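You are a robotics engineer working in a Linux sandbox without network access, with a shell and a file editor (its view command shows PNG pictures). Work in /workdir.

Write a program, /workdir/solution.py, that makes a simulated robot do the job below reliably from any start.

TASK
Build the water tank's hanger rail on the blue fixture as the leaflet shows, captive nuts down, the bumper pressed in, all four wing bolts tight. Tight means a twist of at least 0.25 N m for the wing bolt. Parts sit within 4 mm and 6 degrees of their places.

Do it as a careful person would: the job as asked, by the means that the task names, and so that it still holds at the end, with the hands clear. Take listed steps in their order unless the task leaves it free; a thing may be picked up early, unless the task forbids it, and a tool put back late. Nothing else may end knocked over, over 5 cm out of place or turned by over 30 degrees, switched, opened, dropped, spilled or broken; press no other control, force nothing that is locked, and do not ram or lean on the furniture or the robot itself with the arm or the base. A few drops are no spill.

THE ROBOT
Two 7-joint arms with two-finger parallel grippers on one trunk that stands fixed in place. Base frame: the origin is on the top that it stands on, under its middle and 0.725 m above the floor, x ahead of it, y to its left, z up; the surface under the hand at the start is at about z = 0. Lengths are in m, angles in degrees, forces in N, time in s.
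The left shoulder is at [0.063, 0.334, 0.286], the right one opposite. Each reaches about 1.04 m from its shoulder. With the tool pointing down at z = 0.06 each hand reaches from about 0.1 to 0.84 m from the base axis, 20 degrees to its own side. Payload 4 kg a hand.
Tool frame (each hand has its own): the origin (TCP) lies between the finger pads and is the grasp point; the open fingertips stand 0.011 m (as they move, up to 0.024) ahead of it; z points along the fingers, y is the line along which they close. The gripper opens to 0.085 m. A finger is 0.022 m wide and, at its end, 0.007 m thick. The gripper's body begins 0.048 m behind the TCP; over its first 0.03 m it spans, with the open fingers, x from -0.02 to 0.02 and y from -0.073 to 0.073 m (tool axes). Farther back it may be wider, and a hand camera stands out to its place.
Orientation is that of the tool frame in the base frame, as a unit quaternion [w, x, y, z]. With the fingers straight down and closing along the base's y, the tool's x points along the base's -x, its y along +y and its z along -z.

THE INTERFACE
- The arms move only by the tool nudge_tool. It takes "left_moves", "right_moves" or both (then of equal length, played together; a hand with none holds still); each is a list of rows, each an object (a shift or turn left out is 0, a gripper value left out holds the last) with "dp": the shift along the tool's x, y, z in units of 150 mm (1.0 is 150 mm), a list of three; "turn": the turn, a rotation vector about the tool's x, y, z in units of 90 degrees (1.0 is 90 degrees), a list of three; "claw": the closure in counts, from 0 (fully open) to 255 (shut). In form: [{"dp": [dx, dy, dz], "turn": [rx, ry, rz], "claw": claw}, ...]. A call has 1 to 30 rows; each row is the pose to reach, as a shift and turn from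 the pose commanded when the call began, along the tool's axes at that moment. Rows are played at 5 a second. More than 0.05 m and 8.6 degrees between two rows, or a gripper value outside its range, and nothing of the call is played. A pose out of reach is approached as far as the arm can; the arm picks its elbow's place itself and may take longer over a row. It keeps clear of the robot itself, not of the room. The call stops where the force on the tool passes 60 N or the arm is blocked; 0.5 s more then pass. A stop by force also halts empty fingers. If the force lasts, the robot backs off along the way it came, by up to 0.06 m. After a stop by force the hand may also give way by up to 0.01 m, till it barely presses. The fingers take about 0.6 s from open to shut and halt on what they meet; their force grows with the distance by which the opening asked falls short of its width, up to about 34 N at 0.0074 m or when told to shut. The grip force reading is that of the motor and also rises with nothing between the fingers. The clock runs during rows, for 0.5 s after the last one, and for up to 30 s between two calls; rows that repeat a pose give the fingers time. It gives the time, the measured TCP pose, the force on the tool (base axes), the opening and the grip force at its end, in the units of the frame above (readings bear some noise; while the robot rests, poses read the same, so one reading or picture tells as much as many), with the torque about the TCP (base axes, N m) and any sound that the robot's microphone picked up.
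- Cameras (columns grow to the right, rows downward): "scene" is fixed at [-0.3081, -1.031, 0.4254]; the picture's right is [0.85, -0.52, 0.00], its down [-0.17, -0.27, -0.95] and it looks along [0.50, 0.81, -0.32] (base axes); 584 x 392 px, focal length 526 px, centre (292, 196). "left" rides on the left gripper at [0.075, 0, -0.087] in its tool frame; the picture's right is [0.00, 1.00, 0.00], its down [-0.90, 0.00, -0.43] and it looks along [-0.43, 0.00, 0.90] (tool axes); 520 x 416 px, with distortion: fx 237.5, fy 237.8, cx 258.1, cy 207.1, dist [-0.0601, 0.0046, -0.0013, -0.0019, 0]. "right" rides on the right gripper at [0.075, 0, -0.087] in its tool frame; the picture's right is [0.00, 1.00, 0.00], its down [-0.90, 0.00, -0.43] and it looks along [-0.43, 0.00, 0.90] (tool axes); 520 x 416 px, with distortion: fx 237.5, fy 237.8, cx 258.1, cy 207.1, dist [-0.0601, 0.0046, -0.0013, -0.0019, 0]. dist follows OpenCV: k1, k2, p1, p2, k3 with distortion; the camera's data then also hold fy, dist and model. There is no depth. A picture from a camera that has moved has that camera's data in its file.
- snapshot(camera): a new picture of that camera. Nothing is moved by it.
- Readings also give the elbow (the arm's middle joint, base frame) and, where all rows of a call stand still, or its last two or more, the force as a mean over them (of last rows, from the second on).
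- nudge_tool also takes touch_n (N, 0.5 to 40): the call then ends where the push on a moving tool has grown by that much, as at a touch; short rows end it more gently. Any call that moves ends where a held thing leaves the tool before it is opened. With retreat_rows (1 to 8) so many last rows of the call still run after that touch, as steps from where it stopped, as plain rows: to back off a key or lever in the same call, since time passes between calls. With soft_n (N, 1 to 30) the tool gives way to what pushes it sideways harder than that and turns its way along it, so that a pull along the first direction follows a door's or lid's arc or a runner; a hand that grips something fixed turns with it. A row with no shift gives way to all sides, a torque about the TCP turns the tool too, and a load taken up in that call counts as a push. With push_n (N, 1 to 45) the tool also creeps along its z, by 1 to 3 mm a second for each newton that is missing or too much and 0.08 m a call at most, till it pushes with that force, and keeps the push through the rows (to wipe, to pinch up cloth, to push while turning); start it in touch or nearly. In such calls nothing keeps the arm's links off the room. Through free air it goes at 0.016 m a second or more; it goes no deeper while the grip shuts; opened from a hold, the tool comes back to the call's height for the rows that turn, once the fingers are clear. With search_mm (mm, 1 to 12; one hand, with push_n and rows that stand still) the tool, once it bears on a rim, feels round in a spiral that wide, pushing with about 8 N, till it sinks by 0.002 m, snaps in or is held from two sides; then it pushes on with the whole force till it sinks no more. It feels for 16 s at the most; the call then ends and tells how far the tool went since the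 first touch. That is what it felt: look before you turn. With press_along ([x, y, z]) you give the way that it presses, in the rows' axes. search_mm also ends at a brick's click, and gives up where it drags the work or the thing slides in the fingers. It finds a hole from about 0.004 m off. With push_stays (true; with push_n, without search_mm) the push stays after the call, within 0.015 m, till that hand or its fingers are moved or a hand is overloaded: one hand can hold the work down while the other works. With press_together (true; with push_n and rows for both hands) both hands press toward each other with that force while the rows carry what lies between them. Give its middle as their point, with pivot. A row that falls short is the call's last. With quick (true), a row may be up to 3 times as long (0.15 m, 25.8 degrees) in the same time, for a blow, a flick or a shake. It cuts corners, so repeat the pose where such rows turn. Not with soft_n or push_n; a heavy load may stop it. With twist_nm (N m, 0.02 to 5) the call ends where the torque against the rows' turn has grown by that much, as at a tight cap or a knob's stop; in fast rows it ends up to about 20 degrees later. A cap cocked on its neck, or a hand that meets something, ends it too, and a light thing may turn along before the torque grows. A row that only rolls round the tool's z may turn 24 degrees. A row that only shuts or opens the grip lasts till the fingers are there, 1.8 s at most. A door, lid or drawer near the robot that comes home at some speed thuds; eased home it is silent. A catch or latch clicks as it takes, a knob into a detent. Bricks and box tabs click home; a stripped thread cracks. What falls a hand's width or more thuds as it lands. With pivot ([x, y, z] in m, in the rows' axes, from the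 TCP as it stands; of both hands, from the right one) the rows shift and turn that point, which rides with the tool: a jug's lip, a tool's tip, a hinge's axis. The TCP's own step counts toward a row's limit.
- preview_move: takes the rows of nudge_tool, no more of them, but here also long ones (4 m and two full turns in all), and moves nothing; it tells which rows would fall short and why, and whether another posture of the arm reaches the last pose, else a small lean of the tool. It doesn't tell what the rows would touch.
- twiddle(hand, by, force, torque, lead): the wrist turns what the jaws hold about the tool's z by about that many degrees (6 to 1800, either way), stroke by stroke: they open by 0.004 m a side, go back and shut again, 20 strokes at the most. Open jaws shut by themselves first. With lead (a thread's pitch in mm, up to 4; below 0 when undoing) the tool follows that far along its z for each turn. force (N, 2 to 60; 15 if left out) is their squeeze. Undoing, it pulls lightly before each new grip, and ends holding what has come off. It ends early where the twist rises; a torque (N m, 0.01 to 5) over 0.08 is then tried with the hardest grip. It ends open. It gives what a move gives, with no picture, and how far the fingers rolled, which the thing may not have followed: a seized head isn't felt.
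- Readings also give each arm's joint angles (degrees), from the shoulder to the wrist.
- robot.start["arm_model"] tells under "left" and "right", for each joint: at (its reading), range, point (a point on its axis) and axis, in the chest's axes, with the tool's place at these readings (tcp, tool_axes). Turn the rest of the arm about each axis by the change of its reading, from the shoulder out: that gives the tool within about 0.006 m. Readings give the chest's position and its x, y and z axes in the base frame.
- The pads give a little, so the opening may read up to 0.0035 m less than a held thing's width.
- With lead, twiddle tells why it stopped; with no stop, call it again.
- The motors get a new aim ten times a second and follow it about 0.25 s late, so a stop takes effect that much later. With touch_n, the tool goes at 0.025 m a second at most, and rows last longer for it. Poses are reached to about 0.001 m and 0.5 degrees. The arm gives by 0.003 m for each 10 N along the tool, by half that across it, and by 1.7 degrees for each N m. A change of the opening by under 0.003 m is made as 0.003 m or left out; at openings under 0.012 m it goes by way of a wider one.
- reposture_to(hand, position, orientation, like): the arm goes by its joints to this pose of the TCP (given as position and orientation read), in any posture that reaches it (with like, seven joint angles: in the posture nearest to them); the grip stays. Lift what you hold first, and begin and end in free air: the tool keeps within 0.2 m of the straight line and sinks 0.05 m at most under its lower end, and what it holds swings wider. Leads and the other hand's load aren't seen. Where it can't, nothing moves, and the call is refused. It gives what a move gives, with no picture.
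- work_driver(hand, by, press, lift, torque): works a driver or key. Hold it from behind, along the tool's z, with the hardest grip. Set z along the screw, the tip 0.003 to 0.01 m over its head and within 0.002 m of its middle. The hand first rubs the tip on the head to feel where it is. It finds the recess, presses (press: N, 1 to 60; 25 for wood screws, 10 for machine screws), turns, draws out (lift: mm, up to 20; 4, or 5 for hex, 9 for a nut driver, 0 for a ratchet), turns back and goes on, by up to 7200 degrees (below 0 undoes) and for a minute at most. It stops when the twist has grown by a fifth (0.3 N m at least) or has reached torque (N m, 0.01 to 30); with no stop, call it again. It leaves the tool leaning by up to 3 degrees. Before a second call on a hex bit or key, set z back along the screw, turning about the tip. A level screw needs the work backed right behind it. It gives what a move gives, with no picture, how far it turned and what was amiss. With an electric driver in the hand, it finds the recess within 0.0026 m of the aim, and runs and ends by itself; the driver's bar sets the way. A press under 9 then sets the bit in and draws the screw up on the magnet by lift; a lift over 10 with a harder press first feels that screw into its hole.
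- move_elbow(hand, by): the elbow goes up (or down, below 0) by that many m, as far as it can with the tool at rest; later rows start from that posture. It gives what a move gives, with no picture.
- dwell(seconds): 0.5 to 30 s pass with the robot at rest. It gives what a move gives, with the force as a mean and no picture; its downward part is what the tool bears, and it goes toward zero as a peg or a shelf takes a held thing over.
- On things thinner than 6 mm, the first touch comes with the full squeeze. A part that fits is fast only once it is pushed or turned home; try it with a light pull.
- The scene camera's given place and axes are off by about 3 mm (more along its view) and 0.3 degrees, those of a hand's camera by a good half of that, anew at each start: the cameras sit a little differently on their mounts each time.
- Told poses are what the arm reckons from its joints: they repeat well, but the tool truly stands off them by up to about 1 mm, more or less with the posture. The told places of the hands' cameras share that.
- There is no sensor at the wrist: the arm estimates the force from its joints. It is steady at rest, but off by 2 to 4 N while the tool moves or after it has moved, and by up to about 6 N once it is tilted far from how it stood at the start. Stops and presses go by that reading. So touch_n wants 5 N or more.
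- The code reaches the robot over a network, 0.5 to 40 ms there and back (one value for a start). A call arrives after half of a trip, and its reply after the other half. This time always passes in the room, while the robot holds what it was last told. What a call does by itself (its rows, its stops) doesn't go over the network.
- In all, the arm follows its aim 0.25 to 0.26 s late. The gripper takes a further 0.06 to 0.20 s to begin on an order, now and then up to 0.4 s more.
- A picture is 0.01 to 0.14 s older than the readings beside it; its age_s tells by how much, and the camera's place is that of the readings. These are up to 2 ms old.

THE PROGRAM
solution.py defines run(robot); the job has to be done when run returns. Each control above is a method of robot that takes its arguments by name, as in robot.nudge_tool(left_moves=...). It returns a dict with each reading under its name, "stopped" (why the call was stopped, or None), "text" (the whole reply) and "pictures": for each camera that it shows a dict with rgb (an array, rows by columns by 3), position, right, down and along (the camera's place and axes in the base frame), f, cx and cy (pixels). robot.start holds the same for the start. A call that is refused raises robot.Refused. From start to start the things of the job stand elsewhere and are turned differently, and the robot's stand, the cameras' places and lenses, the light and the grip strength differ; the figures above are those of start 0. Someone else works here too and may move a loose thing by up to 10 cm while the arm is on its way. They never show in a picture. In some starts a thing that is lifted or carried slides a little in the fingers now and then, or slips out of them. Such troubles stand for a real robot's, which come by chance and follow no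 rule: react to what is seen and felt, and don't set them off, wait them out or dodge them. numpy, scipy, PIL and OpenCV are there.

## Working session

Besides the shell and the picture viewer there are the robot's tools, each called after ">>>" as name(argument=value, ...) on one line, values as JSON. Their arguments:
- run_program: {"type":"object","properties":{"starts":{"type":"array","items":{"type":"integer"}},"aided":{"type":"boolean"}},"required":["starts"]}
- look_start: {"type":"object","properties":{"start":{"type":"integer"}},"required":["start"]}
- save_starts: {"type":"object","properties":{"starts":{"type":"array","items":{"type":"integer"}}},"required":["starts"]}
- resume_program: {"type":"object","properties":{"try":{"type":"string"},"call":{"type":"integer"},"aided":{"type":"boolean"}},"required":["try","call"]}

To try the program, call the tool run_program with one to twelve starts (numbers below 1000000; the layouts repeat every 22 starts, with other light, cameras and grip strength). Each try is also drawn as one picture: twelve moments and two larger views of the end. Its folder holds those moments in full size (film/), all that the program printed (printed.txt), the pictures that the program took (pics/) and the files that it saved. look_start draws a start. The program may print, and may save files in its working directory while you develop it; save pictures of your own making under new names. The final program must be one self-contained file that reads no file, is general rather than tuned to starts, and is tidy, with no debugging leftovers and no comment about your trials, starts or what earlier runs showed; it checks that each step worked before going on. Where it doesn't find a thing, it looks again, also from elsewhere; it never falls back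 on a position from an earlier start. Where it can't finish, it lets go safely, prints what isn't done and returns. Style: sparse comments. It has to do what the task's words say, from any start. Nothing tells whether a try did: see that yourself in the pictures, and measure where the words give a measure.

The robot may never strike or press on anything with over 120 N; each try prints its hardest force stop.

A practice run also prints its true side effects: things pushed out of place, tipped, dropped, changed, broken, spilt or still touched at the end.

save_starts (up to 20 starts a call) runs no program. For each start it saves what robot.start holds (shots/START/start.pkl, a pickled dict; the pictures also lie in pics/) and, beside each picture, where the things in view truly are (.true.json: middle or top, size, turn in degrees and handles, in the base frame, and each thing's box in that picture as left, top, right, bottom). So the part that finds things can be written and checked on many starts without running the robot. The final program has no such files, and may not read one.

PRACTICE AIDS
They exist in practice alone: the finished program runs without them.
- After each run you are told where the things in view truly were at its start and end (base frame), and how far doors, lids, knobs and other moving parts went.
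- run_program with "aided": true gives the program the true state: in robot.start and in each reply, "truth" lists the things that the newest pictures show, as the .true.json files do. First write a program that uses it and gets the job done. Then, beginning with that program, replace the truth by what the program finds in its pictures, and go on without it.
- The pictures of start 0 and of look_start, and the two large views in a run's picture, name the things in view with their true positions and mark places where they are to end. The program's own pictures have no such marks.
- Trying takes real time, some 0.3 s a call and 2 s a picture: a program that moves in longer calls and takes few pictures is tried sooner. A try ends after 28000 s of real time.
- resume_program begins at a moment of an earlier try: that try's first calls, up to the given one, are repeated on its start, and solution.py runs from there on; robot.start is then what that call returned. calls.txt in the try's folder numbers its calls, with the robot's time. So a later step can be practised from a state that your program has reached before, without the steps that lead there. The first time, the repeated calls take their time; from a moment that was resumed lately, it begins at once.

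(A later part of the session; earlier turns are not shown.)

>>> run_program(starts=[0,1,2,3,4,5,6,7,8,9,10,11], aided=true)

```text
start 0: the program ran to its end; ended at 729 s after 375 calls; force stops 0; side effects: th bolt0 is still touched; picture: runs/025_start0/film.png
truly, at the start (base frame, m): welded anchor plate middle [0.092, 0.114, 0.021], turned -99.0 degrees; welded anchor plate middle [0.185, 0.191, 0.021], turned -99.0 degrees; welded anchor plate middle [0.172, 0.102, 0.021], turned -99.0 degrees; channel rail middle [0.355, -0.212, 0.009], turned -86.0 degrees; rubber pad middle [0.347, 0.109, 0.004], turned -91.0 degrees; strap bracket middle [0.285, -0.484, 0.017], turned -83.0 degrees; rubber pad middle [0.407, 0.115, 0.004], turned -91.0 degrees; strap bracket middle [0.423, -0.523, 0.017], turned -71.0 degrees; flanged bush middle [0.128, -0.421, 0.03], turned -114.0 degrees; flanged bush middle [0.105, -0.47, 0.03], turned -114.0 degrees; flanged bush middle [0.083, -0.519, 0.03], turned -114.0 degrees; flanged bush middle [0.061, -0.568, 0.03], turned -114.0 degrees; wing bolt middle [0.184, -0.446, 0.036], turned -114.0 degrees; wing bolt middle [0.162, -0.495, 0.036], turned -114.0 degrees; wing bolt middle [0.139, -0.545, 0.036], turned -114.0 degrees; wing bolt middle [0.117, -0.594, 0.036], turned -114.0 degrees
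truly, at the end (base frame, m): channel rail middle [0.211, -0.184, 0.04], turned -90.0 degrees; rubber pad middle [0.211, -0.095, 0.053], turned -88.0 degrees; strap bracket middle [0.21, -0.275, 0.074], turned -91.0 degrees; rubber pad middle [0.21, -0.276, 0.053], turned -90.0 degrees; strap bracket middle [0.21, -0.095, 0.074], turned 91.0 degrees; flanged bush middle [0.21, -0.319, 0.065], turned -106.0 degrees; flanged bush middle [0.211, -0.139, 0.061], turned -74.0 degrees; flanged bush middle [0.21, -0.23, 0.061], turned -68.0 degrees; flanged bush middle [0.209, -0.05, 0.061], turned -109.0 degrees; wing bolt middle [0.21, -0.318, 0.121], turned -120.0 degrees; wing bolt middle [0.21, -0.23, 0.073], turned -15.0 degrees; wing bolt middle [0.14, -0.544, 0.036], turned -114.0 degrees; wing bolt middle [0.117, -0.594, 0.036], turned -114.0 degrees; rubber bumper middle [0.211, -0.184, 0.054], turned -55.0 degrees; parts board middle [0.122, -0.507, 0.015], turned -114.0 degrees; parts board middle [0.269, -0.617, 0.008], turned -72.0 degrees
rid = uv.reshape(-1, uv.shape[-2], 2).astype(np.float32)
           ~~~~~~~~~~^^^^^^^^^^^^^^^^^^^^^
ValueError: cannot reshape array of size 0 into shape (0,2)

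start 1: the program ran to its end; ended at 365 s after 161 calls; force stops 0; side effects: none; picture: runs/025_start1/film.png
truly, at the start (base frame, m): welded anchor plate middle [0.157, 0.634, 0.021], turned -116.0 degrees; welded anchor plate middle [0.118, 0.553, 0.021], turned -116.0 degrees; welded anchor plate middle [0.229, 0.598, 0.021], turned -116.0 degrees; channel rail middle [0.355, 0.246, 0.009], turned -88.0 degrees; rubber pad middle [0.321, 0.529, 0.004], turned -102.0 degrees; strap bracket middle [0.328, -0.036, 0.017], turned -97.0 degrees; rubber pad middle [0.42, 0.565, 0.004], turned -85.0 degrees; strap bracket middle [0.427, -0.111, 0.017], turned -108.0 degrees; flanged bush middle [0.178, -0.042, 0.03], turned -108.0 degrees; flanged bush middle [0.161, -0.094, 0.03], turned -108.0 degrees; flanged bush middle [0.144, -0.145, 0.03], turned -108.0 degrees; flanged bush middle [0.127, -0.196, 0.03], turned -108.0 degrees; wing bolt middle [0.236, -0.062, 0.036], turned -108.0 degrees; wing bolt middle [0.22, -0.113, 0.036], turned -108.0 degrees; wing bolt middle [0.203, -0.164, 0.036], turned -108.0 degrees; wing bolt middle [0.186, -0.216, 0.036], turned -108.0 degrees
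truly, at the end (base frame, m): welded anchor plate middle [0.21, 0.169, 0.037], turned 90.0 degrees; welded anchor plate middle [0.21, 0.079, 0.037], turned 90.0 degrees; welded anchor plate middle [0.209, 0.259, 0.037], turned 90.0 degrees; channel rail middle [0.21, 0.214, 0.04], turned -90.0 degrees; rubber pad middle [0.321, 0.529, 0.004], turned -102.0 degrees; strap bracket middle [0.328, -0.036, 0.017], turned -97.0 degrees; strap bracket middle [0.427, -0.111, 0.017], turned -108.0 degrees; flanged bush middle [0.178, -0.042, 0.03], turned -108.0 degrees; flanged bush middle [0.161, -0.094, 0.03], turned -108.0 degrees; flanged bush middle [0.144, -0.145, 0.03], turned -108.0 degrees; flanged bush middle [0.127, -0.196, 0.03], turned -108.0 degrees; wing bolt middle [0.236, -0.062, 0.036], turned -108.0 degrees; wing bolt middle [0.22, -0.113, 0.036], turned -108.0 degrees; wing bolt middle [0.203, -0.164, 0.036], turned -108.0 degrees; wing bolt middle [0.186, -0.216, 0.036], turned -108.0 degrees; rubber bumper middle [0.369, -0.002, 0.012], turned 68.0 degrees
rid = uv.reshape(-1, uv.shape[-2], 2).astype(np.float32)
           ~~~~~~~~~~^^^^^^^^^^^^^^^^^^^^^
ValueError: cannot reshape array of size 0 into shape (0,2)

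start 2: the program ran to its end; ended at 911 s after 453 calls; force stops 0; side effects: none; picture: runs/025_start2/film.png
truly, at the start (base frame, m): welded anchor plate middle [0.102, 0.588, 0.021], turned -119.0 degrees; welded anchor plate middle [0.058, 0.509, 0.021], turned -119.0 degrees; welded anchor plate middle [0.172, 0.549, 0.021], turned -119.0 degrees; welded anchor plate middle [0.128, 0.47, 0.021], turned -119.0 degrees; channel rail middle [0.311, 0.176, 0.009], turned -87.0 degrees; rubber pad middle [0.302, 0.437, 0.004], turned -67.0 degrees; strap bracket middle [0.298, -0.088, 0.017], turned -93.0 degrees; rubber pad middle [0.409, 0.392, 0.004], turned -89.0 degrees; strap bracket middle [0.394, -0.066, 0.017], turned -89.0 degrees; flanged bush middle [0.159, -0.066, 0.03], turned -92.0 degrees; flanged bush middle [0.157, -0.12, 0.03], turned -92.0 degrees; flanged bush middle [0.156, -0.174, 0.03], turned -92.0 degrees; flanged bush middle [0.154, -0.227, 0.03], turned -92.0 degrees; wing bolt middle [0.221, -0.067, 0.036], turned -92.0 degrees; wing bolt middle [0.219, -0.121, 0.036], turned -92.0 degrees; wing bolt middle [0.218, -0.175, 0.036], turned -92.0 degrees
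truly, at the end (base frame, m): welded anchor plate middle [0.218, 0.078, 0.054], turned 92.0 degrees; channel rail middle [0.213, 0.215, 0.055], turned -88.0 degrees; rubber pad middle [0.217, 0.125, 0.075], turned 91.0 degrees; strap bracket middle [0.212, 0.306, 0.082], turned 92.0 degrees; rubber pad middle [0.21, 0.305, 0.061], turned -89.0 degrees; strap bracket middle [0.219, 0.126, 0.096], turned -87.0 degrees; flanged bush middle [0.212, 0.261, 0.072], turned -23.0 degrees; flanged bush middle [0.209, 0.35, 0.065], turned 166.0 degrees; flanged bush middle [0.22, 0.081, 0.086], turned -103.0 degrees; flanged bush middle [0.216, 0.171, 0.079], turned -124.0 degrees; wing bolt middle [0.213, 0.26, 0.076], turned -86.0 degrees; wing bolt middle [0.209, 0.35, 0.073], turned 150.0 degrees; wing bolt middle [0.217, 0.172, 0.082], turned 160.0 degrees; wing bolt middle [0.221, 0.081, 0.089], turned -133.0 degrees; rubber bumper middle [0.214, 0.216, 0.069], turned 63.0 degrees; parts board middle [0.115, 0.529, 0.012], turned -119.0 degrees
Stopped: row 1 steps farther than a row can; nothing moved

start 3: the program ran to its end; ended at 814 s after 429 calls; force stops 0; side effects: none; picture: runs/025_start3/film.png
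truly, at the start (base frame, m): welded anchor plate middle [0.112, 0.197, 0.021], turned -88.0 degrees; welded anchor plate middle [0.115, 0.107, 0.021], turned -88.0 degrees; welded anchor plate middle [0.192, 0.199, 0.021], turned -88.0 degrees; welded anchor plate middle [0.195, 0.109, 0.021], turned -88.0 degrees; channel rail middle [0.336, -0.203, 0.009], turned -93.0 degrees; rubber pad middle [0.32, 0.104, 0.004], turned -100.0 degrees; strap bracket middle [0.302, -0.463, 0.017], turned -66.0 degrees; rubber pad middle [0.43, 0.139, 0.004], turned -108.0 degrees; strap bracket middle [0.421, -0.477, 0.017], turned -85.0 degrees; flanged bush middle [0.113, -0.436, 0.03], turned -106.0 degrees; flanged bush middle [0.099, -0.488, 0.03], turned -106.0 degrees; flanged bush middle [0.084, -0.54, 0.03], turned -106.0 degrees; flanged bush middle [0.07, -0.592, 0.03], turned -106.0 degrees; wing bolt middle [0.173, -0.453, 0.036], turned -106.0 degrees; wing bolt middle [0.159, -0.505, 0.036], turned -106.0 degrees; wing bolt middle [0.144, -0.557, 0.036], turned -106.0 degrees
truly, at the end (base frame, m): channel rail middle [0.213, -0.185, 0.055], turned -91.0 degrees; rubber pad middle [0.21, -0.275, 0.061], turned -91.0 degrees; strap bracket middle [0.208, -0.277, 0.082], turned -90.0 degrees; rubber pad middle [0.213, -0.094, 0.076], turned -91.0 degrees; strap bracket middle [0.212, -0.096, 0.097], turned -91.0 degrees; flanged bush middle [0.209, -0.32, 0.066], turned -97.0 degrees; flanged bush middle [0.21, -0.232, 0.073], turned -44.0 degrees; flanged bush middle [0.214, -0.051, 0.087], turned -74.0 degrees; flanged bush middle [0.211, -0.14, 0.08], turned -76.0 degrees; wing bolt middle [0.21, -0.234, 0.079], turned -15.0 degrees; wing bolt middle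 [0.21, -0.32, 0.073], turned 2.0 degrees; wing bolt middle [0.211, -0.141, 0.083], turned -162.0 degrees; wing bolt middle [0.214, -0.051, 0.091], turned -77.0 degrees; rubber bumper middle [0.212, -0.186, 0.069], turned 36.0 degrees; parts board middle [0.121, -0.522, 0.015], turned -105.0 degrees; carton of tank straps middle [0.565, 0.225, 0.05], turned -92.0 degrees
Stopped: row 1 steps farther than a row can; nothing moved

start 4: the program ran to its end; ended at 881 s after 439 calls; force stops 0; side effects: none; picture: runs/025_start4/film.png
truly, at the start (base frame, m): welded anchor plate middle [0.143, 0.584, 0.021], turned -99.0 degrees; welded anchor plate middle [0.129, 0.495, 0.021], turned -99.0 degrees; welded anchor plate middle [0.222, 0.572, 0.021], turned -99.0 degrees; welded anchor plate middle [0.208, 0.483, 0.021], turned -99.0 degrees; channel rail middle [0.307, 0.249, 0.009], turned -86.0 degrees; rubber pad middle [0.319, 0.528, 0.004], turned -76.0 degrees; strap bracket middle [0.331, -0.067, 0.017], turned -73.0 degrees; rubber pad middle [0.416, 0.525, 0.004], turned -116.0 degrees; strap bracket middle [0.421, -0.109, 0.017], turned -82.0 degrees; flanged bush middle [0.175, -0.054, 0.03], turned -101.0 degrees; flanged bush middle [0.165, -0.107, 0.03], turned -101.0 degrees; flanged bush middle [0.155, -0.16, 0.03], turned -101.0 degrees; flanged bush middle [0.145, -0.213, 0.03], turned -101.0 degrees; wing bolt middle [0.236, -0.066, 0.036], turned -101.0 degrees; wing bolt middle [0.226, -0.119, 0.036], turned -101.0 degrees; wing bolt middle [0.216, -0.172, 0.036], turned -101.0 degrees
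truly, at the end (base frame, m): channel rail middle [0.213, 0.215, 0.055], turned -92.0 degrees; rubber pad middle [0.216, 0.305, 0.077], turned 89.0 degrees; strap bracket middle [0.21, 0.123, 0.081], turned -91.0 degrees; rubber pad middle [0.21, 0.125, 0.06], turned -91.0 degrees; strap bracket middle [0.216, 0.303, 0.098], turned -91.0 degrees; flanged bush middle [0.215, 0.259, 0.08], turned -76.0 degrees; flanged bush middle [0.217, 0.349, 0.088], turned 148.0 degrees; flanged bush middle [0.209, 0.08, 0.063], turned -120.0 degrees; flanged bush middle [0.21, 0.168, 0.072], turned -136.0 degrees; wing bolt middle [0.208, 0.167, 0.08], turned -63.0 degrees; wing bolt middle [0.214, 0.258, 0.083], turned 97.0 degrees; wing bolt middle [0.218, 0.348, 0.092], turned 148.0 degrees; wing bolt middle [0.209, 0.08, 0.073], turned -32.0 degrees; rubber bumper middle [0.213, 0.214, 0.069], turned -95.0 degrees; parts board middle [0.176, 0.533, 0.012], turned -99.0 degrees; parts board middle [0.335, -0.189, 0.008], turned -102.0 degrees
Stopped: row 1 steps farther than a row can; nothing moved

start 5: the program ran to its end; ended at 967 s after 482 calls; force stops 0; side effects: th bolt2 is still touched; picture: runs/025_start5/film.png
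truly, at the start (base frame, m): welded anchor plate middle [0.14, 0.171, 0.021], turned -85.0 degrees; welded anchor plate middle [0.147, 0.081, 0.021], turned -85.0 degrees; welded anchor plate middle [0.219, 0.177, 0.021], turned -85.0 degrees; welded anchor plate middle [0.226, 0.087, 0.021], turned -85.0 degrees; channel rail middle [0.314, -0.168, 0.009], turned -85.0 degrees; rubber pad middle [0.328, 0.1, 0.004], turned -92.0 degrees; strap bracket middle [0.338, -0.482, 0.017], turned -92.0 degrees; rubber pad middle [0.44, 0.152, 0.004], turned -88.0 degrees; strap bracket middle [0.417, -0.499, 0.017], turned -109.0 degrees; flanged bush middle [0.139, -0.437, 0.03], turned -78.0 degrees; flanged bush middle [0.15, -0.49, 0.03], turned -78.0 degrees; flanged bush middle [0.161, -0.543, 0.03], turned -78.0 degrees; flanged bush middle [0.172, -0.596, 0.03], turned -78.0 degrees; wing bolt middle [0.2, -0.425, 0.036], turned -78.0 degrees; wing bolt middle [0.211, -0.478, 0.036], turned -78.0 degrees; wing bolt middle [0.222, -0.531, 0.036], turned -78.0 degrees
truly, at the end (base frame, m): channel rail middle [0.361, 0.294, 0.21], turned -90.0 degrees; rubber pad middle [0.359, 0.337, 0.29], turned -88.0 degrees; strap bracket middle [0.357, 0.214, 0.156], turned -91.0 degrees; rubber pad middle [0.359, 0.231, 0.143], turned -91.0 degrees; strap bracket middle [0.357, 0.32, 0.303], turned -89.0 degrees; flanged bush middle [0.359, 0.199, 0.111], turned -69.0 degrees; flanged bush middle [0.36, 0.251, 0.184], turned -35.0 degrees; flanged bush middle [0.359, 0.305, 0.259], turned -33.0 degrees; flanged bush middle [0.358, 0.357, 0.331], turned 167.0 degrees; wing bolt middle [0.359, 0.195, 0.112], turned -113.0 degrees; wing bolt middle [0.36, 0.248, 0.186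], turned 13.0 degrees; wing bolt middle [0.359, 0.302, 0.262], turned 79.0 degrees; wing bolt middle [0.357, 0.353, 0.332], turned 129.0 degrees; rubber bumper middle [0.36, 0.283, 0.218], turned 53.0 degrees; parts board middle [0.185, -0.511, 0.015], turned -78.0 degrees; parts board middle [0.306, -0.627, 0.008], turned -113.0 degrees
Stopped: row 1 steps farther than a row can; nothing moved

start 6: the program ran to its end; ended at 298 s after 96 calls; force stops 1, the hardest at 207 N; side effects: stock straps was pushed out of place; picture: runs/025_start6/film.png
truly, at the start (base frame, m): welded anchor plate middle [0.215, 0.535, 0.021], turned -62.0 degrees; channel rail middle [0.314, 0.252, 0.009], turned -95.0 degrees; rubber pad middle [0.328, 0.542, 0.004], turned -85.0 degrees; strap bracket middle [0.312, -0.045, 0.017], turned -104.0 degrees; rubber pad middle [0.397, 0.537, 0.004], turned -93.0 degrees; strap bracket middle [0.435, -0.096, 0.017], turned -77.0 degrees; flanged bush middle [0.173, -0.023, 0.03], turned -108.0 degrees; flanged bush middle [0.156, -0.074, 0.03], turned -108.0 degrees; flanged bush middle [0.14, -0.125, 0.03], turned -108.0 degrees; flanged bush middle [0.123, -0.177, 0.03], turned -108.0 degrees; wing bolt middle [0.232, -0.042, 0.036], turned -108.0 degrees; wing bolt middle [0.215, -0.093, 0.036], turned -108.0 degrees; wing bolt middle [0.199, -0.144, 0.036], turned -108.0 degrees; wing bolt middle [0.182, -0.196, 0.036], turned -108.0 degrees; rubber bumper middle [0.349, -0.187, 0.021], turned -80.0 degrees; carton of tank straps middle [0.565, 0.625, 0.05], turned -92.0 degrees
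truly, at the end (base frame, m): welded anchor plate middle [0.21, 0.351, 0.037], turned -90.0 degrees; welded anchor plate middle [0.129, 0.5, 0.021], turned -66.0 degrees; welded anchor plate middle [0.164, 0.615, 0.021], turned -66.0 degrees; welded anchor plate middle [0.202, 0.533, 0.021], turned -66.0 degrees; channel rail middle [0.28, 0.262, 0.009], turned -90.0 degrees; rubber pad middle [0.235, 0.574, 0.004], turned -66.0 degrees; strap bracket middle [0.312, -0.045, 0.017], turned -104.0 degrees; rubber pad middle [0.272, 0.624, 0.004], turned -77.0 degrees; strap bracket middle [0.435, -0.096, 0.017], turned -77.0 degrees; flanged bush middle [0.173, -0.023, 0.03], turned -108.0 degrees; flanged bush middle [0.156, -0.074, 0.03], turned -108.0 degrees; flanged bush middle [0.14, -0.125, 0.03], turned -108.0 degrees; flanged bush middle [0.123, -0.177, 0.03], turned -108.0 degrees; wing bolt middle [0.232, -0.042, 0.036], turned -108.0 degrees; wing bolt middle [0.215, -0.093, 0.036], turned -108.0 degrees; wing bolt middle [0.199, -0.144, 0.036], turned -108.0 degrees
Stopped: a anchor plate was not found again

start 7: the program ran to its end; ended at 864 s after 431 calls; force stops 0; side effects: none; picture: runs/025_start7/film.png
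truly, at the start (base frame, m): welded anchor plate middle [0.076, 0.577, 0.021], turned -90.0 degrees; welded anchor plate middle [0.076, 0.487, 0.021], turned -90.0 degrees; welded anchor plate middle [0.156, 0.577, 0.021], turned -90.0 degrees; welded anchor plate middle [0.156, 0.487, 0.021], turned -90.0 degrees; channel rail middle [0.359, 0.235, 0.009], turned -89.0 degrees; rubber pad middle [0.347, 0.557, 0.004], turned -92.0 degrees; strap bracket middle [0.307, -0.054, 0.017], turned -77.0 degrees; rubber pad middle [0.43, 0.454, 0.004], turned -92.0 degrees; strap bracket middle [0.403, -0.095, 0.017], turned -101.0 degrees; flanged bush middle [0.141, -0.041, 0.03], turned -101.0 degrees; flanged bush middle [0.13, -0.094, 0.03], turned -101.0 degrees; flanged bush middle [0.119, -0.147, 0.03], turned -101.0 degrees; flanged bush middle [0.109, -0.2, 0.03], turned -101.0 degrees; wing bolt middle [0.201, -0.053, 0.036], turned -101.0 degrees; wing bolt middle [0.191, -0.106, 0.036], turned -101.0 degrees; wing bolt middle [0.18, -0.159, 0.036], turned -101.0 degrees
truly, at the end (base frame, m): channel rail middle [0.213, 0.215, 0.055], turned -87.0 degrees; rubber pad middle [0.219, 0.124, 0.075], turned -88.0 degrees; strap bracket middle [0.221, 0.126, 0.096], turned -88.0 degrees; rubber pad middle [0.21, 0.305, 0.061], turned -88.0 degrees; strap bracket middle [0.212, 0.307, 0.082], turned 92.0 degrees; flanged bush middle [0.212, 0.262, 0.073], turned -73.0 degrees; flanged bush middle [0.217, 0.17, 0.079], turned -103.0 degrees; flanged bush middle [0.222, 0.081, 0.086], turned -41.0 degrees; wing bolt middle [0.212, 0.264, 0.08], turned -121.0 degrees; wing bolt middle [0.209, 0.35, 0.073], turned 152.0 degrees; wing bolt middle [0.223, 0.081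, 0.089], turned -72.0 degrees; wing bolt middle [0.217, 0.17, 0.084], turned -17.0 degrees; rubber bumper middle [0.215, 0.216, 0.069], turned -61.0 degrees; parts board middle [0.116, 0.532, 0.012], turned -90.0 degrees; parts board middle [0.283, -0.247, 0.008], turned -62.0 degrees; carton of hose clips middle [0.565, -0.205, 0.055], turned -85.0 degrees
Stopped: row 1 steps farther than a row can; nothing moved

start 8: the program ran to its end; ended at 273 s after 103 calls; force stops 0; side effects: none; picture: runs/025_start8/film.png
truly, at the start (base frame, m): welded anchor plate middle [0.165, 0.221, 0.021], turned -90.0 degrees; welded anchor plate middle [0.166, 0.131, 0.021], turned -90.0 degrees; welded anchor plate middle [0.245, 0.221, 0.021], turned -90.0 degrees; welded anchor plate middle [0.246, 0.131, 0.021], turned -90.0 degrees; channel rail middle [0.335, -0.22, 0.009], turned -80.0 degrees; rubber pad middle [0.336, 0.046, 0.004], turned -101.0 degrees; strap bracket middle [0.262, -0.54, 0.017], turned -97.0 degrees; rubber pad middle [0.432, 0.073, 0.004], turned -83.0 degrees; strap bracket middle [0.379, -0.503, 0.017], turned -94.0 degrees; flanged bush middle [0.123, -0.445, 0.03], turned -112.0 degrees; flanged bush middle [0.103, -0.495, 0.03], turned -112.0 degrees; flanged bush middle [0.083, -0.545, 0.03], turned -112.0 degrees; flanged bush middle [0.063, -0.595, 0.03], turned -112.0 degrees; wing bolt middle [0.181, -0.468, 0.036], turned -112.0 degrees; wing bolt middle [0.161, -0.518, 0.036], turned -112.0 degrees; wing bolt middle [0.14, -0.568, 0.036], turned -112.0 degrees
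truly, at the end (base frame, m): welded anchor plate middle [0.21, -0.139, 0.037], turned 90.0 degrees; welded anchor plate middle [0.166, 0.132, 0.021], turned -91.0 degrees; welded anchor plate middle [0.245, 0.221, 0.021], turned -90.0 degrees; welded anchor plate middle [0.21, -0.321, 0.037], turned 90.0 degrees; channel rail middle [0.335, -0.22, 0.009], turned -80.0 degrees; rubber pad middle [0.336, 0.046, 0.004], turned -101.0 degrees; strap bracket middle [0.262, -0.54, 0.017], turned -97.0 degrees; rubber pad middle [0.432, 0.073, 0.004], turned -83.0 degrees; strap bracket middle [0.379, -0.503, 0.017], turned -94.0 degrees; flanged bush middle [0.123, -0.445, 0.03], turned -112.0 degrees; flanged bush middle [0.103, -0.495, 0.03], turned -112.0 degrees; flanged bush middle [0.083, -0.545, 0.03], turned -112.0 degrees; flanged bush middle [0.063, -0.595, 0.03], turned -112.0 degrees; wing bolt middle [0.181, -0.468, 0.036], turned -112.0 degrees; wing bolt middle [0.161, -0.518, 0.036], turned -112.0 degrees; wing bolt middle [0.14, -0.568, 0.036], turned -112.0 degrees
rid = uv.reshape(-1, uv.shape[-2], 2).astype(np.float32)
           ~~~~~~~~~~^^^^^^^^^^^^^^^^^^^^^
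ValueError: cannot reshape array of size 0 into shape (0,2)

start 9: the program ran to its end; ended at 1077 s after 489 calls; force stops 0; side effects: none; picture: runs/025_start9/film.png
truly, at the start (base frame, m): welded anchor plate middle [0.074, 0.611, 0.021], turned -123.0 degrees; welded anchor plate middle [0.025, 0.536, 0.021], turned -123.0 degrees; welded anchor plate middle [0.141, 0.567, 0.021], turned -123.0 degrees; welded anchor plate middle [0.092, 0.492, 0.021], turned -123.0 degrees; channel rail middle [0.305, 0.191, 0.009], turned -88.0 degrees; rubber pad middle [0.295, 0.571, 0.004], turned -70.0 degrees; strap bracket middle [0.309, -0.099, 0.017], turned -70.0 degrees; rubber pad middle [0.416, 0.517, 0.004], turned -111.0 degrees; strap bracket middle [0.416, -0.109, 0.017], turned -79.0 degrees; flanged bush middle [0.121, -0.061, 0.03], turned -80.0 degrees; flanged bush middle [0.131, -0.114, 0.03], turned -80.0 degrees; flanged bush middle [0.141, -0.167, 0.03], turned -80.0 degrees; flanged bush middle [0.15, -0.22, 0.03], turned -80.0 degrees; wing bolt middle [0.182, -0.05, 0.036], turned -80.0 degrees; wing bolt middle [0.192, -0.103, 0.036], turned -80.0 degrees; wing bolt middle [0.202, -0.156, 0.036], turned -80.0 degrees
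truly, at the end (base frame, m): channel rail middle [0.212, 0.214, 0.055], turned -88.0 degrees; rubber pad middle [0.217, 0.125, 0.075], turned -88.0 degrees; strap bracket middle [0.219, 0.127, 0.096], turned -88.0 degrees; rubber pad middle [0.211, 0.305, 0.061], turned -88.0 degrees; strap bracket middle [0.212, 0.307, 0.082], turned -88.0 degrees; flanged bush middle [0.209, 0.35, 0.066], turned -123.0 degrees; flanged bush middle [0.219, 0.081, 0.086], turned -85.0 degrees; flanged bush middle [0.217, 0.171, 0.079], turned -103.0 degrees; wing bolt middle [0.212, 0.262, 0.076], turned -156.0 degrees; wing bolt middle [0.209, 0.35, 0.073], turned 151.0 degrees; wing bolt middle [0.216, 0.172, 0.083], turned 161.0 degrees; wing bolt middle [0.219, 0.081, 0.089], turned -118.0 degrees; rubber bumper middle [0.213, 0.216, 0.069], turned -98.0 degrees; parts board middle [0.083, 0.551, 0.012], turned -123.0 degrees; parts board middle [0.341, -0.25, 0.008], turned -101.0 degrees; carton of hose clips middle [0.565, -0.205, 0.055], turned -85.0 degrees
Stopped: row 1 steps farther than a row can; nothing moved

start 10: the program ran to its end; ended at 862 s after 445 calls; force stops 0; side effects: none; picture: runs/025_start10/film.png
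truly, at the start (base frame, m): welded anchor plate middle [0.172, 0.234, 0.021], turned -112.0 degrees; welded anchor plate middle [0.139, 0.15, 0.021], turned -112.0 degrees; welded anchor plate middle [0.247, 0.204, 0.021], turned -112.0 degrees; welded anchor plate middle [0.214, 0.12, 0.021], turned -112.0 degrees; channel rail middle [0.341, -0.182, 0.009], turned -82.0 degrees; rubber pad middle [0.331, 0.154, 0.004], turned -94.0 degrees; strap bracket middle [0.268, -0.543, 0.017], turned -91.0 degrees; rubber pad middle [0.413, 0.148, 0.004], turned -79.0 degrees; strap bracket middle [0.37, -0.442, 0.017], turned -71.0 degrees; flanged bush middle [0.083, -0.415, 0.03], turned -105.0 degrees; flanged bush middle [0.068, -0.467, 0.03], turned -105.0 degrees; flanged bush middle [0.054, -0.519, 0.03], turned -105.0 degrees; flanged bush middle [0.04, -0.571, 0.03], turned -105.0 degrees; wing bolt middle [0.142, -0.431, 0.036], turned -105.0 degrees; wing bolt middle [0.128, -0.483, 0.036], turned -105.0 degrees; wing bolt middle [0.114, -0.535, 0.036], turned -105.0 degrees
truly, at the end (base frame, m): welded anchor plate middle [0.271, -0.112, 0.024], turned -88.0 degrees; welded anchor plate middle [0.277, -0.292, 0.025], turned 92.0 degrees; welded anchor plate middle [0.273, -0.202, 0.024], turned -87.0 degrees; channel rail middle [0.276, -0.156, 0.026], turned -88.0 degrees; rubber pad middle [0.286, -0.067, 0.021], turned -88.0 degrees; strap bracket middle [0.308, -0.066, 0.02], turned 92.0 degrees; rubber pad middle [0.298, -0.245, 0.02], turned -88.0 degrees; strap bracket middle [0.319, -0.244, 0.02], turned -87.0 degrees; flanged bush middle [0.309, -0.29, 0.02], turned -86.0 degrees; flanged bush middle [0.297, -0.111, 0.021], turned -89.0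 degrees; flanged bush middle [0.305, -0.2, 0.021], turned -91.0 degrees; flanged bush middle [0.298, -0.02, 0.02], turned -84.0 degrees; wing bolt middle [0.313, -0.29, 0.02], turned -94.0 degrees; wing bolt middle [0.309, -0.2, 0.021], turned -103.0 degrees; wing bolt middle [0.302, -0.02, 0.02], turned -94.0 degrees; wing bolt middle [0.301, -0.111, 0.021], turned 107.0 degrees
Stopped: row 1 steps farther than a row can; nothing moved

start 11: the program ran to its end; ended at 937 s after 464 calls; force stops 0; side effects: none; picture: runs/025_start11/film.png
truly, at the start (base frame, m): welded anchor plate middle [0.136, 0.169, 0.021], turned -67.0 degrees; welded anchor plate middle [0.171, 0.086, 0.021], turned -67.0 degrees; welded anchor plate middle [0.209, 0.2, 0.021], turned -67.0 degrees; welded anchor plate middle [0.245, 0.118, 0.021], turned -67.0 degrees; channel rail middle [0.345, -0.151, 0.009], turned -91.0 degrees; rubber pad middle [0.347, 0.122, 0.004], turned -87.0 degrees; strap bracket middle [0.341, -0.441, 0.017], turned -92.0 degrees; rubber pad middle [0.441, 0.151, 0.004], turned -88.0 degrees; strap bracket middle [0.411, -0.501, 0.017], turned -94.0 degrees; flanged bush middle [0.164, -0.455, 0.03], turned -128.0 degrees; flanged bush middle [0.131, -0.497, 0.03], turned -128.0 degrees; flanged bush middle [0.097, -0.54, 0.03], turned -128.0 degrees; flanged bush middle [0.064, -0.582, 0.03], turned -128.0 degrees; wing bolt middle [0.213, -0.493, 0.036], turned -128.0 degrees; wing bolt middle [0.18, -0.535, 0.036], turned -128.0 degrees; wing bolt middle [0.146, -0.578, 0.036], turned -128.0 degrees
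truly, at the end (base frame, m): welded anchor plate middle [0.218, -0.321, 0.054], turned -88.0 degrees; channel rail middle [0.213, -0.185, 0.055], turned -88.0 degrees; rubber pad middle [0.21, -0.095, 0.061], turned -88.0 degrees; strap bracket middle [0.222, -0.271, 0.095], turned -88.0 degrees; rubber pad middle [0.22, -0.273, 0.075], turned -88.0 degrees; strap bracket middle [0.212, -0.093, 0.082], turned -88.0 degrees; flanged bush middle [0.221, -0.317, 0.086], turned -134.0 degrees; flanged bush middle [0.219, -0.227, 0.079], turned -89.0 degrees; flanged bush middle [0.209, -0.05, 0.065], turned -104.0 degrees; flanged bush middle [0.211, -0.138, 0.073], turned -73.0 degrees; wing bolt middle [0.221, -0.318, 0.089], turned 2.0 degrees; wing bolt middle [0.211, -0.137, 0.08], turned -13.0 degrees; wing bolt middle [0.218, -0.227, 0.082], turned 77.0 degrees; wing bolt middle [0.209, -0.05, 0.073], turned 1.0 degrees; rubber bumper middle [0.214, -0.184, 0.069], turned 106.0 degrees; parts board middle [0.137, -0.537, 0.015], turned -128.0 degrees
Stopped: row 1 steps farther than a row can; nothing moved
```

```bash
cd /workdir; for s in 0 1 2 3 4 5 6 7 8 9 10 11; do echo == $s; grep -E "TROUBLE|SLID|SLIPPED|BACK|REFUSED|searched|relay|draw|twist" runs/025_start$s/out.txt | cut -c1-150; done; tail -32 runs/025_start2/out.txt | cut -c1-220
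```

```text
== 0
* [c163 p30] SLID bumper 0.0009 7.1591
* [c166 p30] searched 0.0020
* [c185 p33] SLID pad 0.0050 2.4099
* [c189 p33] searched -0.0047
* [c205 p36] SLID pad 0.0046 2.4513
* [c208 p36] searched -0.0056
* [c265 p45] searched -0.0006
* [c302 p51] searched 0.0001
* [c355 p59] SLIPPED wing bolt (187.3 -439.5 127.5|-114.9 t157.7)
* [c355 p59] TROUBLE a wing bolt slipped from the fingers
== 1
* [c59 p15] SLID anchor plate 0.0059 0.4646
* [c156 p29] SLIPPED bumper (327.8 58.2 165.7|90.3 t179.7)
* [c156 p29] TROUBLE a bumper slipped from the fingers
== 2
* [c158 p30] SLID bumper 0.0035 14.5620
* [c185 p33] SLID pad 0.0028 3.7528
* [c287 p48] searched -0.0007
  c422 t806 nudge r {'twist_nm': 0.4, 'push_n': 4} p[209.9, 169.6, 115.9] f[0.0, 0.0, 3.0] m[-0.22, -0.02, 0.17] w4.4 g28  
  c425 t818 nudge r {'twist_nm': 0.4, 'push_n': 4} p[210.8, 170.0, 115.2] f[2.0, 1.0, 4.0] m[-0.14, 0.19, 0.14] w4.4 g29  
  c428 t829 nudge r {'twist_nm': 0.4, 'push_n': 4} p[210.6, 169.1, 113.6] f[1.0, 0.0, 4.0] m[-0.36, 0.02, 0.17] w4.4 g29  
  c431 t841 nudge r {'twist_nm': 0.4, 'push_n': 4} p[210.5, 169.3, 112.6] f[-2.0, -2.0, 4.0] m[-0.28, -0.21, 0.17] w4.4 g28  
  c434 t852 nudge r {'twist_nm': 0.4, 'push_n': 4} p[211.0, 170.1, 113.0] f[0.0, 0.0, 4.0] m[-0.17, 0.03, 0.16] w4.4 g28  
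  c437 t865 nudge r {'twist_nm': 0.4, 'push_n': 4} p[210.5, 170.0, 111.6] f[1.0, 1.0, 4.0] m[-0.07, 0.16, 0.15] w4.4 g29  
  c440 t876 nudge r {'twist_nm': 0.4, 'push_n': 4} p[209.4, 169.3, 110.4] f[0.0, 0.0, 3.0] m[-0.24, 0.03, 0.18] w4.4 g28  
  c443 t888 nudge r {'twist_nm': 0.4, 'push_n': 4} p[208.3, 170.3, 109.6] f[-1.0, -0.0, 2.0] m[-0.19, 0.05, 0.14] w4.4 g28  
  c446 t899 nudge r {'twist_nm': 0.4, 'push_n': 4} p[208.2, 170.6, 109.6] f[-1.0, 2.0, 2.0] m[-0.07, 0.2, 0.22] w4.4 g29  
  c449 nudge_tool REFUSED row 1 steps farther than a row can; nothing moved
== 3
* [c172 p30] searched 0.0011
* [c349 p57] searched -0.0003
  c416 t775 nudge l {'twist_nm': 0.4, 'push_n': 4} p[209.6, -139.8, 115.8] f[-3.0, -0.0, 3.0] m[0.23, -0.25, 0.2] w4.4 g33  
  c419 t787 nudge l {'twist_nm': 0.4, 'push_n': 4} p[208.5, -140.9, 114.4] f[-4.0, -1.0, 6.0] m[0.39, -0.59, 0.2] w4.4 g33  
  c422 t800 nudge l {'twist_nm': 0.4, 'push_n': 4} p[208.1, -140.6, 113.7] f[-4.0, -3.0, 6.0] m[0.35, -0.43, 0.14] w4.4 g33  
  c425 nudge_tool REFUSED row 1 steps farther than a row can; nothing moved
== 4
* [c165 p30] SLID bumper 0.0030 18.7002
* [c169 p30] searched 0.0012
  c423 t828 nudge r {'twist_nm': 0.4, 'push_n': 4} p[209.0, 259.4, 116.3] f[2.0, -1.0, 4.0] m[0.33, -0.16, -0.2] w4.4 g33  
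  c426 t841 nudge r {'twist_nm': 0.4, 'push_n': 4} p[208.7, 259.5, 116.5] f[5.0, 3.0, 4.0] m[-0.25, 0.06, 0.01] w4.4 g33  
  c429 t853 nudge r {'twist_nm': 0.4, 'push_n': 4} p[208.2, 261.1, 115.0] f[3.0, 3.0, 5.0] m[0.34, -0.36, -0.03] w4.4 g32  
  c432 t867 nudge r {'twist_nm': 0.4, 'push_n': 4} p[208.4, 261.9, 114.9] f[4.0, 3.0, 4.0] m[0.35, -0.44, 0.07] w4.4 g33  
  c435 nudge_tool REFUSED row 1 steps farther than a row can; nothing moved
== 5
* [c103 p21] searched 0.0001
* [c131 p26] TROUBLE a rail is not where it should be
* [c171 p32] searched 0.0015
* [c197 p36] draw pad (440.6 151.9 0.0|92.4 t0.0) left (467.8 153.0 25.5|-177.6 t158.0) [-0.035 -0.001  0.   ]
* [c210 p38] draw pad (429.1 151.8 0.0|92.4 t0.0) left (459.3 153.0 24.7|-177.6 t168.0) [-0.035 -0.001  0.   ]
* [c385 p66] SLID wing bolt 0.0075 8.9233
* [c390 p66] searched 0.0329
* [c393 p67] SLID wing bolt 0.0081 3.4023
* [c396 p67] searched -0.0014
* [c436 p73] searched -0.0006
  c449 t851 nudge l {'twist_nm': 0.4, 'push_n': 4} p[211.5, -140.5, 115.7] f[0.0, 1.0, 3.0] m[0.2, 0.11, -0.07] w4.4 g34  
  c452 t863 nudge l {'twist_nm': 0.4, 'push_n': 4} p[211.6, -140.6, 114.8] f[1.0, 1.0, 4.0] m[0.39, 0.18, 0.15] w4.4 g34  
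  c455 t874 nudge l {'twist_nm': 0.4, 'push_n': 4} p[211.3, -140.7, 115.0] f[2.0, 3.0, 4.0] m[0.1, 0.01, 0.2] w4.4 g34  
  c458 t886 nudge l {'twist_nm': 0.4, 'push_n': 4} p[211.4, -140.3, 113.4] f[3.0, -0.0, 4.0] m[-0.22, 0.06, 0.12] w4.4 g35  
  c461 t897 nudge l {'twist_nm': 0.4, 'push_n': 4} p[212.1, -140.1, 112.8] f[-1.0, 0.0, 5.0] m[0.26, 0.01, 0.15] w4.4 g35  
  c464 t908 nudge l {'twist_nm': 0.4, 'push_n': 4} p[212.5, -140.2, 112.8] f[1.0, 4.0, 6.0] m[-0.09, 0.32, -0.12] w4.4 g34  
  c467 t920 nudge l {'twist_nm': 0.4, 'push_n': 4} p[212.8, -140.2, 111.3] f[0.0, 2.0, 4.0] m[0.41, -0.07, -0.11] w4.4 g34  
  c470 t931 nudge l {'twist_nm': 0.4, 'push_n': 4} p[212.9, -140.0, 110.3] f[2.0, 0.0, 4.0] m[0.32, -0.15, -0.1] w4.4 g34  
  c473 t942 nudge l {'twist_nm': 0.4, 'push_n': 4} p[213.2, -140.1, 110.0] f[1.0, 3.0, 5.0] m[0.31, -0.37, -0.05] w4.4 g34  
  c476 t954 nudge l {'twist_nm': 0.4, 'push_n': 4} p[213.5, -140.2, 109.6] f[2.0, 3.0, 4.0] m[0.16, -0.85, 0.01] w4.4 g35  
  c479 nudge_tool REFUSED row 1 steps farther than a row can; nothing moved
== 6
* [c73 p16] TROUBLE the right arm stopped on its way: stopped (right hand): the force on the tool passed its limit at 207 N (the readings are from aft
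* [c79 p17] TROUBLE a anchor plate is not where it should be
== 7
* [c102 p21] searched -0.0001
* [c158 p30] SLID bumper 0.0008 6.2488
* [c161 p30] searched 0.0010
* [c305 p51] searched 0.0030
* [c380 p63] SLID wing bolt 0.0054 9.8860
* [c384 p63] searched -0.0031
  c421 t836 nudge r {'twist_nm': 0.4, 'push_n': 4} p[210.3, 169.4, 116.4] f[-2.0, 1.0, 4.0] m[0.12, -0.16, 0.04] w4.5 g30  
  c424 t851 nudge r {'twist_nm': 0.4, 'push_n': 4} p[208.4, 170.5, 116.0] f[-2.0, 1.0, 3.0] m[-0.08, 0.08, 0.12] w4.5 g29  
  c427 nudge_tool REFUSED row 1 steps farther than a row can; nothing moved
== 8
* [c100 p20] SLIPPED anchor plate (165.4 128.0 141.8|-90.1 t168.4)
* [c100 p20] TROUBLE a anchor plate slipped from the fingers
== 9
* [c80 p18] searched -0.0002
* [c159 p30] SLID bumper 0.0021 5.9765
* [c162 p30] searched -0.0007
* [c204 p36] searched -0.0001
  c416 t827 nudge r {'twist_nm': 0.4, 'push_n': 4} p[209.8, 260.5, 116.4] f[0.0, -1.0, 5.0] m[0.09, 0.11, -0.09] w4.6 g29  
  c419 t839 nudge r {'twist_nm': 0.4, 'push_n': 4} p[209.7, 260.2, 115.7] f[3.0, 2.0, 4.0] m[0.13, 0.05, -0.1] w4.6 g28  
  c422 t851 nudge r {'twist_nm': 0.4, 'push_n': 4} p[209.9, 259.8, 114.2] f[1.0, 1.0, 3.0] m[0.39, 0.16, -0.05] w4.6 g28  
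  c425 t863 nudge r {'twist_nm': 0.4, 'push_n': 4} p[210.0, 259.7, 114.8] f[1.0, -2.0, 4.0] m[0.54, 0.14, -0.03] w4.6 g29  
  c428 t874 nudge r {'twist_nm': 0.4, 'push_n': 4} p[210.0, 259.8, 113.5] f[3.0, -4.0, 3.0] m[0.31, 0.16, -0.11] w4.6 g28  
  c431 t889 nudge r {'twist_nm': 0.4, 'push_n': 4} p[209.4, 259.7, 112.1] f[0.0, -2.0, 3.0] m[0.05, 0.45, 0.0] w4.6 g29  
  c434 t900 nudge r {'twist_nm': 0.4, 'push_n': 4} p[209.9, 259.3, 111.6] f[-3.0, -4.0, 5.0] m[0.2, 0.05, 0.0] w4.6 g29  
  c437 t912 nudge r {'twist_nm': 0.4, 'push_n': 4} p[210.7, 259.7, 110.5] f[2.0, -4.0, 5.0] m[0.4, 0.04, 0.01] w4.6 g29  
  c440 t925 nudge r {'twist_nm': 0.4, 'push_n': 4} p[209.2, 259.6, 110.0] f[2.0, -2.0, 4.0] m[0.22, 0.34, -0.07] w4.6 g29  
  c443 t936 nudge r {'twist_nm': 0.4, 'push_n': 4} p[210.7, 260.1, 109.6] f[-0.0, -2.0, 5.0] m[0.16, 0.05, 0.02] w4.6 g29  
  c446 t947 nudge r {'twist_nm': 0.4, 'push_n': 4} p[209.9, 260.3, 108.9] f[3.0, 0.0, 6.0] m[0.35, 0.12, -0.03] w4.6 g28  
  c449 t959 nudge r {'twist_nm': 0.4, 'push_n': 4} p[209.5, 260.6, 108.5] f[-0.0, 2.0, 4.0] m[0.26, -0.09, -0.12] w4.6 g29  
  c452 t967 nudge r {'twist_nm': 0.4, 'push_n': 4} p[209.4, 259.8, 108.2] f[-1.0, -1.0, 2.0] m[0.13, -0.09, -0.1] w4.6 g29 STOP stopped in row 4 (righ
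* [c453 p68] twist 0.6000 0.1300 0.0691 12
  c464 t988 nudge r {'twist_nm': 0.4, 'push_n': 4} p[208.7, 169.6, 116.0] f[1.0, -2.0, 3.0] m[0.33, 0.1, -0.03] w4.6 g29  
  c467 t999 nudge r {'twist_nm': 0.4, 'push_n': 4} p[209.8, 169.4, 115.4] f[0.0, 0.0, 3.0] m[0.25, 0.42, -0.02] w4.6 g28  
  c470 t1011 nudge r {'twist_nm': 0.4, 'push_n': 4} p[209.5, 169.5, 114.7] f[2.0, -0.0, 3.0] m[0.04, 0.49, -0.04] w4.6 g29  
  c473 t1024 nudge r {'twist_nm': 0.4, 'push_n': 4} p[210.2, 169.1, 113.7] f[-0.0, 1.0, 3.0] m[0.0, 0.13, 0.06] w4.6 g29  
  c476 t1039 nudge r {'twist_nm': 0.4, 'push_n': 4} p[210.4, 169.0, 113.2] f[2.0, -1.0, 5.0] m[0.36, 0.03, -0.14] w4.6 g29  
  c479 t1053 nudge r {'twist_nm': 0.4, 'push_n': 4} p[210.5, 168.9, 111.9] f[3.0, 1.0, 4.0] m[0.27, 0.38, -0.03] w4.6 g28  
  c482 t1065 nudge r {'twist_nm': 0.4, 'push_n': 4} p[211.0, 169.1, 111.1] f[3.0, -1.0, 3.0] m[-0.06, 0.3, -0.07] w4.6 g29  
  c485 nudge_tool REFUSED row 1 steps farther than a row can; nothing moved
== 10
* [c218 p38] TROUBLE a bracket is not where it should be
* [c274 p47] searched -0.0005
  c417 t764 nudge l {'twist_nm': 0.4, 'push_n': 4} p[209.7, -140.2, 116.0] f[1.0, 0.0, 2.0] m[0.17, 0.29, 0.16] w4.3 g36  
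  c420 t775 nudge l {'twist_nm': 0.4, 'push_n': 4} p[209.5, -140.0, 115.0] f[2.0, -0.0, 3.0] m[0.22, 0.21, 0.13] w4.3 g36  
  c423 t786 nudge l {'twist_nm': 0.4, 'push_n': 4} p[209.5, -140.1, 115.3] f[4.0, -1.0, 3.0] m[0.04, 0.29, 0.33] w4.3 g35  
  c426 t800 nudge l {'twist_nm': 0.4, 'push_n': 4} p[210.3, -139.9, 114.1] f[2.0, -2.0, 3.0] m[0.12, 0.09, 0.3] w4.3 g36  
  c429 t812 nudge l {'twist_nm': 0.4, 'push_n': 4} p[210.5, -140.0, 113.0] f[3.0, -2.0, 4.0] m[-0.09, 0.17, 0.17] w4.3 g36  
  c432 t825 nudge l {'twist_nm': 0.4, 'push_n': 4} p[210.0, -140.1, 112.6] f[2.0, -2.0, 4.0] m[0.2, -0.08, 0.11] w4.3 g35  
  c435 t836 nudge l {'twist_nm': 0.4, 'push_n': 4} p[209.7, -139.8, 112.1] f[3.0, -4.0, 3.0] m[-0.01, 0.19, 0.18] w4.3 g35  
  c438 t848 nudge l {'twist_nm': 0.4, 'push_n': 4} p[209.3, -140.1, 110.4] f[1.0, -3.0, 5.0] m[-0.03, 0.08, 0.27] w4.3 g35  
  c441 nudge_tool REFUSED row 1 steps farther than a row can; nothing moved
== 11
* [c161 p30] SLID bumper 0.0018 7.8927
* [c164 p30] searched 0.0028
* [c190 p34] draw pad (439.6 152.3 0.0|91.8 t0.0) right (459.7 152.9 29.4|-178.2 t143.0) [-0.035 -0.001  0.   ]
* [c282 p47] searched -0.0011
* [c344 p56] SLID bush 0.0018 6.5334
* [c347 p56] searched -0.0001
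* [c403 p65] searched -0.0003
  c435 t824 nudge l {'twist_nm': 0.4, 'push_n': 4} p[209.1, -230.3, 116.4] f[0.0, 3.0, 4.0] m[-0.01, 0.17, -0.03] w4.4 g26  
  c438 t838 nudge l {'twist_nm': 0.4, 'push_n': 4} p[209.4, -229.6, 115.5] f[3.0, 1.0, 3.0] m[-0.09, 0.2, 0.07] w4.4 g26  
  c441 t849 nudge l {'twist_nm': 0.4, 'push_n': 4} p[209.1, -229.5, 114.5] f[2.0, 1.0, 4.0] m[0.22, 0.14, -0.03] w4.4 g26  
  c444 t865 nudge l {'twist_nm': 0.4, 'push_n': 4} p[209.2, -229.1, 113.9] f[2.0, -0.0, 0.0] m[0.06, 0.3, 0.1] w4.4 g25 STOP stopped in row 10 (left h
* [c445 p70] twist -0.0700 0.2100 0.0750 3
  c448 t878 nudge l {'twist_nm': 0.4, 'push_n': 4} p[209.0, -230.3, 112.8] f[2.0, 2.0, 3.0] m[0.03, 0.29, 0.06] w4.4 g26  
  c451 t890 nudge l {'twist_nm': 0.4, 'push_n': 4} p[209.0, -229.5, 111.4] f[2.0, 2.0, 4.0] m[-0.07, 0.16, -0.02] w4.4 g26  
  c454 t907 nudge l {'twist_nm': 0.4, 'push_n': 4} p[209.6, -229.3, 111.9] f[1.0, 3.0, 4.0] m[-0.13, 0.36, -0.13] w4.4 g26  
  c457 t921 nudge l {'twist_nm': 0.4, 'push_n': 4} p[209.3, -229.0, 110.3] f[1.0, 2.0, 4.0] m[0.0, 0.28, 0.01] w4.4 g26  
  c460 nudge_tool REFUSED row 1 steps farther than a row can; nothing moved
  c424 t812 nudge r  p[209.1, 170.5, 116.2] f[-1.0, -1.0, 4.0] m[-0.11, 0.09, 0.07] w4.4 g28  
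  c425 t818 nudge r {'twist_nm': 0.4, 'push_n': 4} p[210.8, 170.0, 115.2] f[2.0, 1.0, 4.0] m[-0.14, 0.19, 0.14] w4.4 g29  
  c426 t822 nudge r  p[208.7, 169.3, 112.8] f[0.0, 1.0, -0.0] m[-0.24, 0.03, 0.16] w48.5 g0  
  c427 t824 nudge r  p[208.6, 170.1, 114.6] f[0.0, 1.0, 2.0] m[-0.17, -0.03, 0.18] w4.4 g28  
  c428 t829 nudge r {'twist_nm': 0.4, 'push_n': 4} p[210.6, 169.1, 113.6] f[1.0, 0.0, 4.0] m[-0.36, 0.02, 0.17] w4.4 g29  
  c429 t834 nudge r  p[208.5, 169.6, 112.2] f[0.0, 0.0, -1.0] m[-0.08, 0.05, 0.15] w48.1 g0  
  c430 t835 nudge r  p[208.3, 169.6, 113.7] f[0.0, -2.0, 3.0] m[-0.11, 0.12, 0.18] w4.4 g29  
  c431 t841 nudge r {'twist_nm': 0.4, 'push_n': 4} p[210.5, 169.3, 112.6] f[-2.0, -2.0, 4.0] m[-0.28, -0.21, 0.17] w4.4 g28  
  c432 t846 nudge r  p[208.9, 170.4, 111.0] f[0.0, 2.0, 0.0] m[-0.33, -0.11, 0.12] w48.1 g0  
  c433 t847 nudge r  p[208.7, 171.0, 113.9] f[0.0, -0.0, 5.0] m[-0.33, -0.08, 0.18] w4.4 g28  
  c434 t852 nudge r {'twist_nm': 0.4, 'push_n': 4} p[211.0, 170.1, 113.0] f[0.0, 0.0, 4.0] m[-0.17, 0.03, 0.16] w4.4 g28  
  c435 t857 nudge r  p[208.5, 169.8, 111.3] f[0.0, 1.0, -1.0] m[-0.12, -0.02, 0.05] w48.1 g0  
  c436 t858 nudge r  p[208.7, 170.2, 112.6] f[0.0, 2.0, 1.0] m[-0.01, -0.03, 0.04] w4.4 g29  
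  c437 t865 nudge r {'twist_nm': 0.4, 'push_n': 4} p[210.5, 170.0, 111.6] f[1.0, 1.0, 4.0] m[-0.07, 0.16, 0.15] w4.4 g29  
  c438 t869 nudge r  p[208.7, 169.1, 109.9] f[-0.0, 1.0, -0.0] m[-0.27, 0.14, 0.19] w47.7 g0  
  c439 t871 nudge r  p[208.7, 169.7, 111.2] f[0.0, 2.0, 1.0] m[-0.12, 0.22, 0.2] w4.4 g28  
  c440 t876 nudge r {'twist_nm': 0.4, 'push_n': 4} p[209.4, 169.3, 110.4] f[0.0, 0.0, 3.0] m[-0.24, 0.03, 0.18] w4.4 g28  
  c441 t881 nudge r  p[210.3, 169.6, 108.6] f[-1.0, 2.0, -1.0] m[-0.26, -0.02, 0.09] w48.1 g0  
  c442 t882 nudge r  p[210.2, 169.7, 110.3] f[-1.0, 1.0, 3.0] m[-0.23, 0.01, 0.06] w4.4 g29  
  c443 t888 nudge r {'twist_nm': 0.4, 'push_n': 4} p[208.3, 170.3, 109.6] f[-1.0, -0.0, 2.0] m[-0.19, 0.05, 0.14] w4.4 g28  
  c444 t892 nudge r  p[210.0, 169.9, 108.8] f[0.0, 1.0, -0.0] m[-0.27, 0.12, 0.18] w48.1 g0  
  c445 t893 nudge r  p[210.1, 170.2, 110.5] f[-0.0, 1.0, 2.0] m[-0.32, 0.07, 0.21] w4.4 g29  
  c446 t899 nudge r {'twist_nm': 0.4, 'push_n': 4} p[208.2, 170.6, 109.6] f[-1.0, 2.0, 2.0] m[-0.07, 0.2, 0.22] w4.4 g29  
  c447 t903 nudge r  p[211.8, 168.2, 107.6] f[0.0, 2.0, 0.0] m[-0.42, 0.11, 0.1] w48.1 g0  
  c448 t905 nudge r  p[211.9, 168.9, 109.1] f[0.0, 2.0, 4.0] m[-0.34, 0.07, 0.09] w4.4 g29  
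  c449 nudge_tool REFUSED row 1 steps farther than a row can; nothing moved
Stopped: row 1 steps farther than a row can; nothing moved
  c450 t906 nudge r  p[211.7, 169.8, 131.8] f[1.0, 9.0, -17.0] m[-0.16, -0.04, 0.1] w4.4 g29  
  c451 t906 nudge r  p[211.2, 171.4, 140.6] f[0.0, 13.0, -22.0] m[-0.05, -0.04, 0.15] w4.7 g30  
  c452 t908 repos r  p[288.0, 106.3, 154.4] f[1.0, 1.0, -2.0] m[-0.25, 0.15, 0.14] w0.0 g26 STOP stopped (right hand): the held thing left the tool stopped (right hand): the held thing left the tool; the commanded pose i
  c453 t912 repos r  p[355.4, -382.0, 305.2] f[0.0, 2.0, -0.0] m[-0.38, 0.13, 0.15] w0.0 g26  
Not done: 4 x wing bolt not tight
```

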